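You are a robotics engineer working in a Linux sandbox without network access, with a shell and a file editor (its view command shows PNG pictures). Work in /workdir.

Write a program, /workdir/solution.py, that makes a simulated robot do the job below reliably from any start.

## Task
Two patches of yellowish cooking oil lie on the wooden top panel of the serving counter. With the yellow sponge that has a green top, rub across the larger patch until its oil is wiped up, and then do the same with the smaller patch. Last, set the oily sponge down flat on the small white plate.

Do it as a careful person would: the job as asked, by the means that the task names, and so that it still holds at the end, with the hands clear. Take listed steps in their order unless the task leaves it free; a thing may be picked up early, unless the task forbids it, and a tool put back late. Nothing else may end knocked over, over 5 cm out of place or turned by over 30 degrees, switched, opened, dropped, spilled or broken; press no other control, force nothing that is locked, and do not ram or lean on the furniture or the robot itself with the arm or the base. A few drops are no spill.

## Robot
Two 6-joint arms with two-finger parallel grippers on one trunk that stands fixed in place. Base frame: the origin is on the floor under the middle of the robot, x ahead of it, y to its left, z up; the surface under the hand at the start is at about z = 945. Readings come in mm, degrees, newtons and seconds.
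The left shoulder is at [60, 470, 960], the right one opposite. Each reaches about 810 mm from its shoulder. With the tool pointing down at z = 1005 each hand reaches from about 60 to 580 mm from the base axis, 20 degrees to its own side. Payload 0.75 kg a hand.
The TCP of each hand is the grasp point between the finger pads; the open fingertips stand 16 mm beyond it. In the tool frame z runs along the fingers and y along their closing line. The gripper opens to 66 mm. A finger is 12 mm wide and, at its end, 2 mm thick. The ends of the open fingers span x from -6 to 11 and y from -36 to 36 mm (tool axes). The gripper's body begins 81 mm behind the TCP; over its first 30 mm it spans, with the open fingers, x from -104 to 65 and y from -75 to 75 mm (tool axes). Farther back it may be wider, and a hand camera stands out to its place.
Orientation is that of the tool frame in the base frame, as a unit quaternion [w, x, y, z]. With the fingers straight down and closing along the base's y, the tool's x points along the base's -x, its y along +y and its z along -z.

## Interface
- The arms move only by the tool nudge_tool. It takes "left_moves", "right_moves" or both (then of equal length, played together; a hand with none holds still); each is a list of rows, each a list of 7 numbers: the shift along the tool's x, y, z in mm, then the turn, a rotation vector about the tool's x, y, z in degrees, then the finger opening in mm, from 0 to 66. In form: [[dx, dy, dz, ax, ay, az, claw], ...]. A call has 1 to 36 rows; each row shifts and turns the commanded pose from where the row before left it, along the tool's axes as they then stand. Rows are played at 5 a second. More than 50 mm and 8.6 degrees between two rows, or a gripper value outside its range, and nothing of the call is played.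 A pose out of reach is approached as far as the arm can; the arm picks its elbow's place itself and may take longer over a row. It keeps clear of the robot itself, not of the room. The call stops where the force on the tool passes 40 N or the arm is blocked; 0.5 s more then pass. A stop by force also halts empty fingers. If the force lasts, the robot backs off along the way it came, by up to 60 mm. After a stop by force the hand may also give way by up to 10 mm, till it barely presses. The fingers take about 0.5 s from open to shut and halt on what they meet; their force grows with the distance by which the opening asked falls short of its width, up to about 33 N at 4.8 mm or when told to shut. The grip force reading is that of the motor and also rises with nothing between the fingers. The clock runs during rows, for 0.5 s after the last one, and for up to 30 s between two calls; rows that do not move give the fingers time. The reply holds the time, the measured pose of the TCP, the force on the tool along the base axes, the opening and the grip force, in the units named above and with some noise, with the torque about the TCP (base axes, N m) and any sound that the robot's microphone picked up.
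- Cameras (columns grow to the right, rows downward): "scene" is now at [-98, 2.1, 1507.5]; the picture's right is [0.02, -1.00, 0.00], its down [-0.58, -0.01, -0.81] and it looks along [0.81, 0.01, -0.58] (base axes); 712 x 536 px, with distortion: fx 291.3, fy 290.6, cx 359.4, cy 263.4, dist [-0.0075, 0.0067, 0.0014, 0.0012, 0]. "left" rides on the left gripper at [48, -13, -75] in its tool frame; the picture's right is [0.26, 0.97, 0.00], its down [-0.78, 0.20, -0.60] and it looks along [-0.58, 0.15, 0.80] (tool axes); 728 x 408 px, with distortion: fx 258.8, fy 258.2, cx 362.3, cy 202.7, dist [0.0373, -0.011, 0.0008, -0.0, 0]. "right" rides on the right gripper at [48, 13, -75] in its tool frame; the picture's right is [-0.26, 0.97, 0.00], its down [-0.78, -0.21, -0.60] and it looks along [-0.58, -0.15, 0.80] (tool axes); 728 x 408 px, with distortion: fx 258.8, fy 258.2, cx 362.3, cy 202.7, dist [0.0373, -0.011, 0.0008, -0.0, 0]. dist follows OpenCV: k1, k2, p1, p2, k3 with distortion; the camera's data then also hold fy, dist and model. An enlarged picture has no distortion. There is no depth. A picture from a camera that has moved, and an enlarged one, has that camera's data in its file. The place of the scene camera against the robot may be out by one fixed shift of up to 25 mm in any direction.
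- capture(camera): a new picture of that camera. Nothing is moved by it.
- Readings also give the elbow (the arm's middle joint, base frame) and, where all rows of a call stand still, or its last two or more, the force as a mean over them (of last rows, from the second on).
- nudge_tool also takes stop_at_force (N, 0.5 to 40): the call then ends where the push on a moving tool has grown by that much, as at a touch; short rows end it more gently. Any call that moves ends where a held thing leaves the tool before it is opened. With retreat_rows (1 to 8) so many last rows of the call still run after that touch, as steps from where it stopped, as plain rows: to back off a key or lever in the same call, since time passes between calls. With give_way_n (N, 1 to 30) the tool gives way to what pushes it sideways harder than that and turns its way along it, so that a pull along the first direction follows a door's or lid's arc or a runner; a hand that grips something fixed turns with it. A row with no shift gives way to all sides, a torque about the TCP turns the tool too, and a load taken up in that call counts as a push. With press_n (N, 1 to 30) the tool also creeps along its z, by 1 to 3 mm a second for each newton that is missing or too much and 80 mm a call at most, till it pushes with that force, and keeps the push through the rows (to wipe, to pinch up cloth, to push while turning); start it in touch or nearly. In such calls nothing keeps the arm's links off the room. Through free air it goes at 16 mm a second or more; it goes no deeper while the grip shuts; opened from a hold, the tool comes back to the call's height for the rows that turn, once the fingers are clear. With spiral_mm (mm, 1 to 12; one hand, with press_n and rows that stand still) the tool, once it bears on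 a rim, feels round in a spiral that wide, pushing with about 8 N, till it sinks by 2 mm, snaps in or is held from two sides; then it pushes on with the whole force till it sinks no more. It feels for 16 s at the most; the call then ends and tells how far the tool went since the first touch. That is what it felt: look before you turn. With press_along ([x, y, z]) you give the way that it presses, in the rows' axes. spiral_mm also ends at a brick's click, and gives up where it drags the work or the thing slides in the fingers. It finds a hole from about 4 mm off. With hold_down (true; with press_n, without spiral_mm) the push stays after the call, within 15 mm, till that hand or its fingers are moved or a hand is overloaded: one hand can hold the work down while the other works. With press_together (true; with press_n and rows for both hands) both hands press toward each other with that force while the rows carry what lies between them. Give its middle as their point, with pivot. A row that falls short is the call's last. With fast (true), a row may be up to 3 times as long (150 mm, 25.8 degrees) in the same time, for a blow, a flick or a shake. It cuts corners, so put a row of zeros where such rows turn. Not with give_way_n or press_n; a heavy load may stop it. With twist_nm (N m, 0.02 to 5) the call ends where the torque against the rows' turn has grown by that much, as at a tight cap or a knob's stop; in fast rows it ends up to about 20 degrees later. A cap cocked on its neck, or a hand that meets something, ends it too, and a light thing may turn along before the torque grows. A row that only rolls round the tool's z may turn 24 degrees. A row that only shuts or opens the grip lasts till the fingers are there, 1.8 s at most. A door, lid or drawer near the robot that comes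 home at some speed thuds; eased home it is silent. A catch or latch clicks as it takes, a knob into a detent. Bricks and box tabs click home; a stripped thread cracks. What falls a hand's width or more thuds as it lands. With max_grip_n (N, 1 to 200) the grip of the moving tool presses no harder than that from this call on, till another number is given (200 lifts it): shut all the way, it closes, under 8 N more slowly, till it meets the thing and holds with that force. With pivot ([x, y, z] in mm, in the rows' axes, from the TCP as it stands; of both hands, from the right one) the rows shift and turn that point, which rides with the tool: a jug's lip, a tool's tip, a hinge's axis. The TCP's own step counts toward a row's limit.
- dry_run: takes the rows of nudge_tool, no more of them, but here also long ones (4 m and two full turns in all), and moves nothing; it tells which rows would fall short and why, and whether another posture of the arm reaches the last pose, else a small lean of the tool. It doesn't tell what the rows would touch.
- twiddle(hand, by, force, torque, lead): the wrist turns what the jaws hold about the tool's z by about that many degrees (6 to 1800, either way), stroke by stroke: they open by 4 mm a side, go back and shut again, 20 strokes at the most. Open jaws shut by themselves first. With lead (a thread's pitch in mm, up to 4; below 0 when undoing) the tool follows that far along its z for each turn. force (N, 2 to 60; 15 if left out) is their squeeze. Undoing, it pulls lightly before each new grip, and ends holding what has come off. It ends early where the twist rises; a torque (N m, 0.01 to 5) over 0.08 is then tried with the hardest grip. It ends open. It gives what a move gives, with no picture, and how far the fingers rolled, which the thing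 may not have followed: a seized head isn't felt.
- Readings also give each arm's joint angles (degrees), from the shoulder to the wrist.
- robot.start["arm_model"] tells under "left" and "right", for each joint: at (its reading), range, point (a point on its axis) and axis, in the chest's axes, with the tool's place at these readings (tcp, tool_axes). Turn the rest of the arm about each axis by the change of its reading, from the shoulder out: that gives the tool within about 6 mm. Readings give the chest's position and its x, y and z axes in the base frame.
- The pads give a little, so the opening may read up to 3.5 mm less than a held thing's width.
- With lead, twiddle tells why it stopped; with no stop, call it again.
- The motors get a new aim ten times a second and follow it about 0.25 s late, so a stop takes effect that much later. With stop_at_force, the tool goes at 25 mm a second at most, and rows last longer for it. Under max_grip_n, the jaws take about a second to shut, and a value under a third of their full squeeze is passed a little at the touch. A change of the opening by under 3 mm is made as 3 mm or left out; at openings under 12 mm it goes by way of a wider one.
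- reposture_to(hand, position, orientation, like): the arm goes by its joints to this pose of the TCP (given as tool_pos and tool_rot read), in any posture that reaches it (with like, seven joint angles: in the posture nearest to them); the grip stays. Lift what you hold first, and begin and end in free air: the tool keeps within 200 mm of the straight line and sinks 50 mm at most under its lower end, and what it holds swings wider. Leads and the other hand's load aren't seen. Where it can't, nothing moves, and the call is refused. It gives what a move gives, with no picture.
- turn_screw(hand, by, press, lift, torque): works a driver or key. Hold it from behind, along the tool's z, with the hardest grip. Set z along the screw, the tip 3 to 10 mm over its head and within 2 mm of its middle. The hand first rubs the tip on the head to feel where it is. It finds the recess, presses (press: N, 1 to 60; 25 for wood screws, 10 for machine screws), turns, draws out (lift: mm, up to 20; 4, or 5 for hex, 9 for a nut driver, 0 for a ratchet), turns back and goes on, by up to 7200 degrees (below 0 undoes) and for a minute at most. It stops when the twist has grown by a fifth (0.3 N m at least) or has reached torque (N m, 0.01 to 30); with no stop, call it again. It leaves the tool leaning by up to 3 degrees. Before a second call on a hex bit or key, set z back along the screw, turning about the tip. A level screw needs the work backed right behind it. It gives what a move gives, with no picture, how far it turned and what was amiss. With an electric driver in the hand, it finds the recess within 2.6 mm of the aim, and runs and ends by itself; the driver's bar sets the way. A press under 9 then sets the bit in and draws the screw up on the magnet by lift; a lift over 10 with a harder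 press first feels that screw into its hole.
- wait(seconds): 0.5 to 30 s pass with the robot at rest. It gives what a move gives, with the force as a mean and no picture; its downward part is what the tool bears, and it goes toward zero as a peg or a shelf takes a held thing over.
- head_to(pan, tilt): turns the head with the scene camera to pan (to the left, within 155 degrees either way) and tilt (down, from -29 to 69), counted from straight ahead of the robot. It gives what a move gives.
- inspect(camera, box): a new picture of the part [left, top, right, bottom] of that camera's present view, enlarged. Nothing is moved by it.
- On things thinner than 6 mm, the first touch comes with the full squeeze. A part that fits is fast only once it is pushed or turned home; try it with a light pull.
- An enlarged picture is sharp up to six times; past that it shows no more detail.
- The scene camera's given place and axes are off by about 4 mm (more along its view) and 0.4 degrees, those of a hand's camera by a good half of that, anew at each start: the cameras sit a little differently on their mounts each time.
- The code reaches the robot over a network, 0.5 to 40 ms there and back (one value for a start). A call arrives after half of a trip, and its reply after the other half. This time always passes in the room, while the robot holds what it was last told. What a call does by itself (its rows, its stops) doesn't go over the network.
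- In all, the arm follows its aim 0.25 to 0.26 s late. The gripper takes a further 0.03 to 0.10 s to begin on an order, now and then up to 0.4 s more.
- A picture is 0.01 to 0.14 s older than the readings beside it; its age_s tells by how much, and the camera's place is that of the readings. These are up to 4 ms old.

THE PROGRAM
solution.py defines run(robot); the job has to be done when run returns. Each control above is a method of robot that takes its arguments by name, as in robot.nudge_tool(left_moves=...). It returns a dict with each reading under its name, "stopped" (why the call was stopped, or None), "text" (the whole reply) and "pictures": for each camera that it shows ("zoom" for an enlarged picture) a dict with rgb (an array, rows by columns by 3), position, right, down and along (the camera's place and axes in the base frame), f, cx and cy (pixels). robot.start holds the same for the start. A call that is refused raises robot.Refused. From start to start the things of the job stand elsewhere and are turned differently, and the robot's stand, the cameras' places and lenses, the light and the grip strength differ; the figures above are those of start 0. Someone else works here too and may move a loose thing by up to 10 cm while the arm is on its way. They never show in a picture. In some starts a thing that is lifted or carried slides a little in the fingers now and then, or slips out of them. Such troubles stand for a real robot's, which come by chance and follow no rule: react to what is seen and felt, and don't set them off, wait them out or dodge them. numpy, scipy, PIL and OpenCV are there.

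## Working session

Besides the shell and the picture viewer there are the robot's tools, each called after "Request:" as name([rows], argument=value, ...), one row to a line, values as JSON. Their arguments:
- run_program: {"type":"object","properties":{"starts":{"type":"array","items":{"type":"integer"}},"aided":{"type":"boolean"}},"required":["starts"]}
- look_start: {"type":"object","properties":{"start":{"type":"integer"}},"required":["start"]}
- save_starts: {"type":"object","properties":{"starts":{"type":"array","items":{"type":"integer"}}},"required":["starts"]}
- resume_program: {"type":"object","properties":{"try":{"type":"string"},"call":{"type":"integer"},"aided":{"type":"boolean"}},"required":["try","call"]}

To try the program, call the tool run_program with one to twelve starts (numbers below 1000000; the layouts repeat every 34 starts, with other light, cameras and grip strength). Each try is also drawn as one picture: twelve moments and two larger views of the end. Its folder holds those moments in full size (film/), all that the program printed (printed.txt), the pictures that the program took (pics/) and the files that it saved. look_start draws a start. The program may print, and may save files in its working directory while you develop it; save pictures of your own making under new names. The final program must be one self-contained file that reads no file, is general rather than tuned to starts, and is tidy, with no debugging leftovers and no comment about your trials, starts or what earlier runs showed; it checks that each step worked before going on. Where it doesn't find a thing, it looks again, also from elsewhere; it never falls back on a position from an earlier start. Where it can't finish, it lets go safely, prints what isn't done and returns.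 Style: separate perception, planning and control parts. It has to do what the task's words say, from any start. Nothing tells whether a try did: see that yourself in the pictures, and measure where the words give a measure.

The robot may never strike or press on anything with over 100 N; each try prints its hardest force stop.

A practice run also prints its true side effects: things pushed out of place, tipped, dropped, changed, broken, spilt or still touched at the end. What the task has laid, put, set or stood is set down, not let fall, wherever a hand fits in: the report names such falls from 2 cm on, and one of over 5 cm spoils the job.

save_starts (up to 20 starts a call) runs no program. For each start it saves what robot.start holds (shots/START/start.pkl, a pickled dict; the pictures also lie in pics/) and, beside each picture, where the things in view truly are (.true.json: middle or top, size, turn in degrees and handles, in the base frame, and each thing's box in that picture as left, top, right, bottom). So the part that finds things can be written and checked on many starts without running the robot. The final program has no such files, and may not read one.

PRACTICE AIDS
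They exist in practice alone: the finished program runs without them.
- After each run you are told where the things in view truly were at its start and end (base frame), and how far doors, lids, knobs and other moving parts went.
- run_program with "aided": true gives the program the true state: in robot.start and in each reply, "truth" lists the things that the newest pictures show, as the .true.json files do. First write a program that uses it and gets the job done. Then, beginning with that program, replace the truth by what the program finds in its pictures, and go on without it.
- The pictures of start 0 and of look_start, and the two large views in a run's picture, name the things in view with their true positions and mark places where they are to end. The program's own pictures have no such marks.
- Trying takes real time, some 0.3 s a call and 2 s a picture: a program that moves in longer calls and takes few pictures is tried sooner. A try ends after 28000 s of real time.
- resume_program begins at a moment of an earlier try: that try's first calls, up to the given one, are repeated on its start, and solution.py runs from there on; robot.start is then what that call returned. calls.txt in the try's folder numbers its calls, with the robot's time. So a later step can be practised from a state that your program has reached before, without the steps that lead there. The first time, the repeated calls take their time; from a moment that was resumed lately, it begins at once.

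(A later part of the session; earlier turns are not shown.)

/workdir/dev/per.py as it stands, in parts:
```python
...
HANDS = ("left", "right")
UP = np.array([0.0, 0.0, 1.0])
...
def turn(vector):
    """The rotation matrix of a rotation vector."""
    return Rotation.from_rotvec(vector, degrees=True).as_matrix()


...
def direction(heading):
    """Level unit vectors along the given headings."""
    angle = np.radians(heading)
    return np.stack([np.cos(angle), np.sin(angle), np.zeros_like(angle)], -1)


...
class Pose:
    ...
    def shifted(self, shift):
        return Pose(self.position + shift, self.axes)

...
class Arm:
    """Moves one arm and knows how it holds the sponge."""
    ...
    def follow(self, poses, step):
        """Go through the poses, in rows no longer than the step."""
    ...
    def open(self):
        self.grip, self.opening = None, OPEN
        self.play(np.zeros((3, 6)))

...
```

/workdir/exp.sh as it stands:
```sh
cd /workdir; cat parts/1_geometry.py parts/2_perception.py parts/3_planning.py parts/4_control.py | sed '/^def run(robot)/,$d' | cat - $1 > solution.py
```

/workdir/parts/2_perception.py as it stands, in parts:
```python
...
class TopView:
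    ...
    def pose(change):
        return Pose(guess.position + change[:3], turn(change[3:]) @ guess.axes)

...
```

```bash
cd /workdir; cut -c1-250 runs/015_start32/printed.txt
```

```text
[ 686.3  321.6 1005.2] [12.3, 31.5, 0.0, 65.4, 5.5, 39.4, -2.9] [('sponge', [699.0, 310.0, 994.0], None, [982.0, 985.0, 985.0, 982.0]), ('small ', [714.0, 130.0, 955.0], -125.0, [])]
[673.1 295.  987.9] [15.0, 31.4, 0.0, 68.3, 5.1, 38.0, -2.6] [('sponge', [685.0, 283.0, 976.0], None, [963.0, 968.0, 969.0, 964.0]), ('small ', [714.0, 130.0, 955.0], -125.0, [])]
[657.2 265.9 984. ] [17.9, 30.4, 0.0, 70.4, 4.9, 37.4, -2.6] [('sponge', [669.0, 254.0, 973.0], None, [959.0, 965.0, 965.0, 985.0]), ('small ', [714.0, 130.0, 955.0], -125.0, [])]
[641.4 237.8 984.3] [20.8, 29.2, 0.0, 72.4, 5.3, 36.5, -2.8] [('sponge', [653.0, 226.0, 973.0], None, [960.0, 965.0, 965.0, 985.0]), ('small ', [716.0, 107.0, 955.0], -110.0, [])]
[625.8 208.8 983.7] [23.9, 28.7, 0.0, 73.5, 4.7, 35.8, -2.8] [('sponge', [636.0, 195.0, 972.0], None, [959.0, 965.0, 965.0, 984.0]), ('small ', [721.0, 89.0, 955.0], -93.0, [])]
[610.5 179.9 984.6] [26.8, 28.4, 0.0, 73.8, 5.1, 35.8, -2.9] [('sponge', [620.0, 165.0, 973.0], None, [959.0, 965.0, 966.0, 985.0]), ('small ', [723.0, 83.0, 955.0], -85.0, [])]
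[593.3 150.5 984.7] [30.0, 28.3, 0.0, 73.9, 4.9, 35.8, -2.7] [('sponge', [602.0, 135.0, 973.0], None, [985.0, 965.0, 966.0, 985.0]), ('small ', [723.0, 82.0, 955.0], -84.0, [])]
[576.8 122.5 986.9] [33.1, 28.2, 0.0, 73.7, 4.6, 35.8, -2.3] [('sponge', [585.0, 106.0, 975.0], None, [962.0, 967.0, 968.0, 963.0]), ('small ', [723.0, 82.0, 955.0], -84.0, [])]
[560.7  93.9 996. ] [36.1, 28.2, 0.0, 72.4, 4.6, 36.1, -2.2] [('sponge', [568.0, 76.0, 985.0], None, [972.0, 976.0, 977.0, 973.0]), ('small ', [723.0, 82.0, 955.0], -84.0, [])]
[ 544.    64.6 1002.6] [39.2, 28.9, 0.0, 70.1, 3.8, 37.4, -1.5] [('sponge', [551.0, 46.0, 992.0], None, [979.0, 983.0, 983.0, 980.0]), ('small ', [723.0, 82.0, 955.0], -84.0, [])]
[ 529.5   34.8 1001.8] [42.2, 30.9, 0.0, 66.9, 3.4, 38.6, -1.3] [('sponge', [535.0, 16.0, 991.0], None, [979.0, 982.0, 982.0, 979.0]), ('small ', [723.0, 82.0, 955.0], -84.0, [])]
[ 514.1    5.4 1000.6] [45.0, 33.0, 0.0, 63.7, 3.5, 39.5, -1.5] [('sponge', [519.0, -14.0, 990.0], None, [978.0, 981.0, 981.0, 978.0]), ('small ', [723.0, 82.0, 955.0], -84.0, [])]
[498.  -22.7 999.9] [47.7, 35.5, 0.0, 59.4, 3.4, 41.5, -1.5] [('sponge', [502.0, -43.0, 989.0], None, [977.0, 980.0, 980.0, 977.0]), ('small ', [723.0, 82.0, 955.0], -84.0, [])]
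DBG                                                                                                                                                                                                                                                       
```

```bash
cd /workdir; cat > dev/e5.py <<'EOF'
import pickle
def run(robot):
    log = []
    for hand in HANDS:
        arm = Arm(robot, hand)
        cmd = [arm.pose]
        def go(target, step=25.0):
            meas = arm.pose
            arm.pose = cmd[0]
            arm.follow([target], step)
            cmd[0] = target
            r = arm.reply
            log.append(dict(hand=hand, cmd=(target.position, target.axes), pose=(arm.pose.position, arm.pose.axes),
                            q=r[hand + "_joint angles"], F=r[hand + "_contact_force"], T=r[hand + "_ft_torque"]))
        sh = arm.reach.shoulder
        side = -1 if hand == "left" else 1
        for radius, tilt in ((420, 10), (600, 38), (720, 45)):
            head = side * 15.0
            base = Pose(sh + radius * direction(np.array(head)) + 130 * UP, turn(head * UP) @ turn([0, 180.0 - tilt, 0]))
            go(base)
            out = direction(np.array(head)); lat = np.cross(UP, out)
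            for vec in (UP * 8, out * 6, lat * 6):
                for k in (1, 2, 3, 2, 1, 0, -1, -2, -3, -2, -1, 0):
                    go(base.shifted(vec * (k - 3 * (vec @ out > 1))))
            for ax in (out, lat, UP):
                for k in (2, -2, 0):
                    go(Pose(base.position, turn(ax * 3.0 * k) @ base.axes))
        go(Pose(sh + [230.0, 0.0, 190.0], turn([0.0, 180.0, 0.0])))
    pickle.dump((robot.start["arm_model"], log), open("log.pkl", "wb"))
    print("DBG" + " " * 3000)
EOF
sh exp.sh dev/e5.py
```

```text
(no output)
```

Request:
run_program(starts=[32,16,7,23,3,10], aided=true)

```text
start 32: the program crashed; ended at 248 s after 237 calls; force stops 1, the hardest at 40 N; side effects: sponge was laid on the spill, not wiped over it; picture: runs/016_start32/film.png
truly, at the start (base frame, mm): sponge middle [503.0, 188.0, 961.0]; small tea plate middle [714.0, 130.0, 955.0], turned -125.0 degrees; nail brush middle [650.0, -250.0, 962.0], turned -90.0 degrees
truly, at the end (base frame, mm): sponge middle [503.0, 188.0, 961.0]; small tea plate middle [714.0, 130.0, 955.0], turned -125.0 degrees; nail brush middle [650.0, -250.0, 962.0], turned -90.0 degrees
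Traceback (most recent call last):
  File "solution.py", line 1369, in run
    go(base.shifted(vec * (k - 3 * (vec @ out > 1))))
    ~~^^^^^^^^^^^^^^^^^^^^^^^^^^^^^^^^^^^^^^^^^^^^^^^
  File "solution.py", line 1355, in go
    arm.follow([target], step)
    ~~~~~~~~~~^^^^^^^^^^^^^^^^
  File "solution.py", line 783, in follow
    self.play(rows + [np.zeros(6)])
    ~~~~~~~~~^^^^^^^^^^^^^^^^^^^^^^
  File "solution.py", line 771, in play
    raise Setback(reply["stopped"])
<run_path>.Setback: stopped in row 2 (right hand): the force on the tool passed its limit at 40 N (the readings are from after the stop); the commanded pose is now the measured one

start 16: the program crashed; ended at 99 s after 98 calls; force stops 1, the hardest at 40 N; side effects: sponge was laid on the spill, not wiped over it; picture: runs/016_start16/film.png
truly, at the start (base frame, mm): sponge middle [404.0, 41.0, 961.0]; small tea plate middle [614.0, 5.0, 955.0], turned -131.0 degrees; nail brush middle [600.0, -400.0, 962.0], turned -90.0 degrees
truly, at the end (base frame, mm): sponge middle [404.0, 41.0, 961.0]; small tea plate middle [614.0, 5.0, 955.0], turned -131.0 degrees; nail brush middle [600.0, -400.0, 962.0], turned -90.0 degrees
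Traceback (most recent call last):
  File "solution.py", line 1369, in run
    go(base.shifted(vec * (k - 3 * (vec @ out > 1))))
    ~~^^^^^^^^^^^^^^^^^^^^^^^^^^^^^^^^^^^^^^^^^^^^^^^
  File "solution.py", line 1355, in go
    arm.follow([target], step)
    ~~~~~~~~~~^^^^^^^^^^^^^^^^
  File "solution.py", line 783, in follow
    self.play(rows + [np.zeros(6)])
    ~~~~~~~~~^^^^^^^^^^^^^^^^^^^^^^
  File "solution.py", line 771, in play
    raise Setback(reply["stopped"])
<run_path>.Setback: stopped in row 2 (left hand): the force on the tool passed its limit at 40 N (the readings are from after the stop); the commanded pose is now the measured one

start 7: the program ran to its end; ended at 293 s after 278 calls; force stops 0; side effects: sponge was laid on the spill, not wiped over it; picture: runs/016_start7/film.png
truly, at the start (base frame, mm): sponge middle [479.0, 190.0, 961.0]; small tea plate middle [604.0, 16.0, 955.0], turned 16.0 degrees; nail brush middle [550.0, -350.0, 962.0], turned -90.0 degrees
truly, at the end (base frame, mm): sponge middle [479.0, 190.0, 961.0]; small tea plate middle [604.0, 16.0, 955.0], turned 16.0 degrees; nail brush middle [550.0, -350.0, 962.0], turned -90.0 degrees

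start 23: the program ran to its end; ended at 289 s after 278 calls; force stops 0; side effects: sponge was laid on the spill, not wiped over it; picture: runs/016_start23/film.png
truly, at the start (base frame, mm): sponge middle [556.0, 53.0, 961.0]; small tea plate middle [702.0, -114.0, 955.0], turned 171.0 degrees; nail brush middle [600.0, -400.0, 962.0], turned -90.0 degrees
truly, at the end (base frame, mm): sponge middle [556.0, 53.0, 961.0]; small tea plate middle [702.0, -114.0, 955.0], turned 171.0 degrees; nail brush middle [600.0, -400.0, 962.0], turned -90.0 degrees

start 3: the program crashed; ended at 241 s after 237 calls; force stops 1, the hardest at 40 N; side effects: sponge was laid on the spill, not wiped over it; picture: runs/016_start3/film.png
truly, at the start (base frame, mm): sponge middle [303.0, 72.0, 961.0]; small tea plate middle [567.0, -206.0, 955.0], turned -88.0 degrees; nail brush middle [500.0, -400.0, 962.0], turned -90.0 degrees
truly, at the end (base frame, mm): sponge middle [303.0, 72.0, 961.0]; small tea plate middle [567.0, -206.0, 955.0], turned -88.0 degrees; nail brush middle [500.0, -400.0, 962.0], turned -90.0 degrees
Traceback (most recent call last):
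  File "solution.py", line 1369, in run
    go(base.shifted(vec * (k - 3 * (vec @ out > 1))))
    ~~^^^^^^^^^^^^^^^^^^^^^^^^^^^^^^^^^^^^^^^^^^^^^^^
  File "solution.py", line 1355, in go
    arm.follow([target], step)
    ~~~~~~~~~~^^^^^^^^^^^^^^^^
  File "solution.py", line 783, in follow
    self.play(rows + [np.zeros(6)])
    ~~~~~~~~~^^^^^^^^^^^^^^^^^^^^^^
  File "solution.py", line 771, in play
    raise Setback(reply["stopped"])
<run_path>.Setback: stopped in row 2 (right hand): the force on the tool passed its limit at 40 N (the readings are from after the stop); the commanded pose is now the measured one

start 10: the program crashed; ended at 3 s after 1 calls; force stops 1, the hardest at 65 N; side effects: sponge was laid on the spill, not wiped over it; picture: runs/016_start10/film.png
truly, at the start (base frame, mm): sponge middle [394.0, -26.0, 961.0]; small tea plate middle [571.0, -264.0, 955.0], turned -73.0 degrees; nail brush middle [500.0, -500.0, 962.0], turned -90.0 degrees
truly, at the end (base frame, mm): sponge middle [394.0, -26.0, 961.0]; small tea plate middle [571.0, -264.0, 955.0], turned -73.0 degrees; nail brush middle [500.0, -500.0, 962.0], turned -90.0 degrees
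Traceback (most recent call last):
  File "solution.py", line 1365, in run
    go(base)
    ~~^^^^^^
  File "solution.py", line 1355, in go
    arm.follow([target], step)
    ~~~~~~~~~~^^^^^^^^^^^^^^^^
  File "solution.py", line 783, in follow
    self.play(rows + [np.zeros(6)])
    ~~~~~~~~~^^^^^^^^^^^^^^^^^^^^^^
  File "solution.py", line 771, in play
    raise Setback(reply["stopped"])
<run_path>.Setback: stopped in row 10 (left hand): the force on the tool passed its limit at 65 N (the readings are from after the stop); the commanded pose is now the measured one
```

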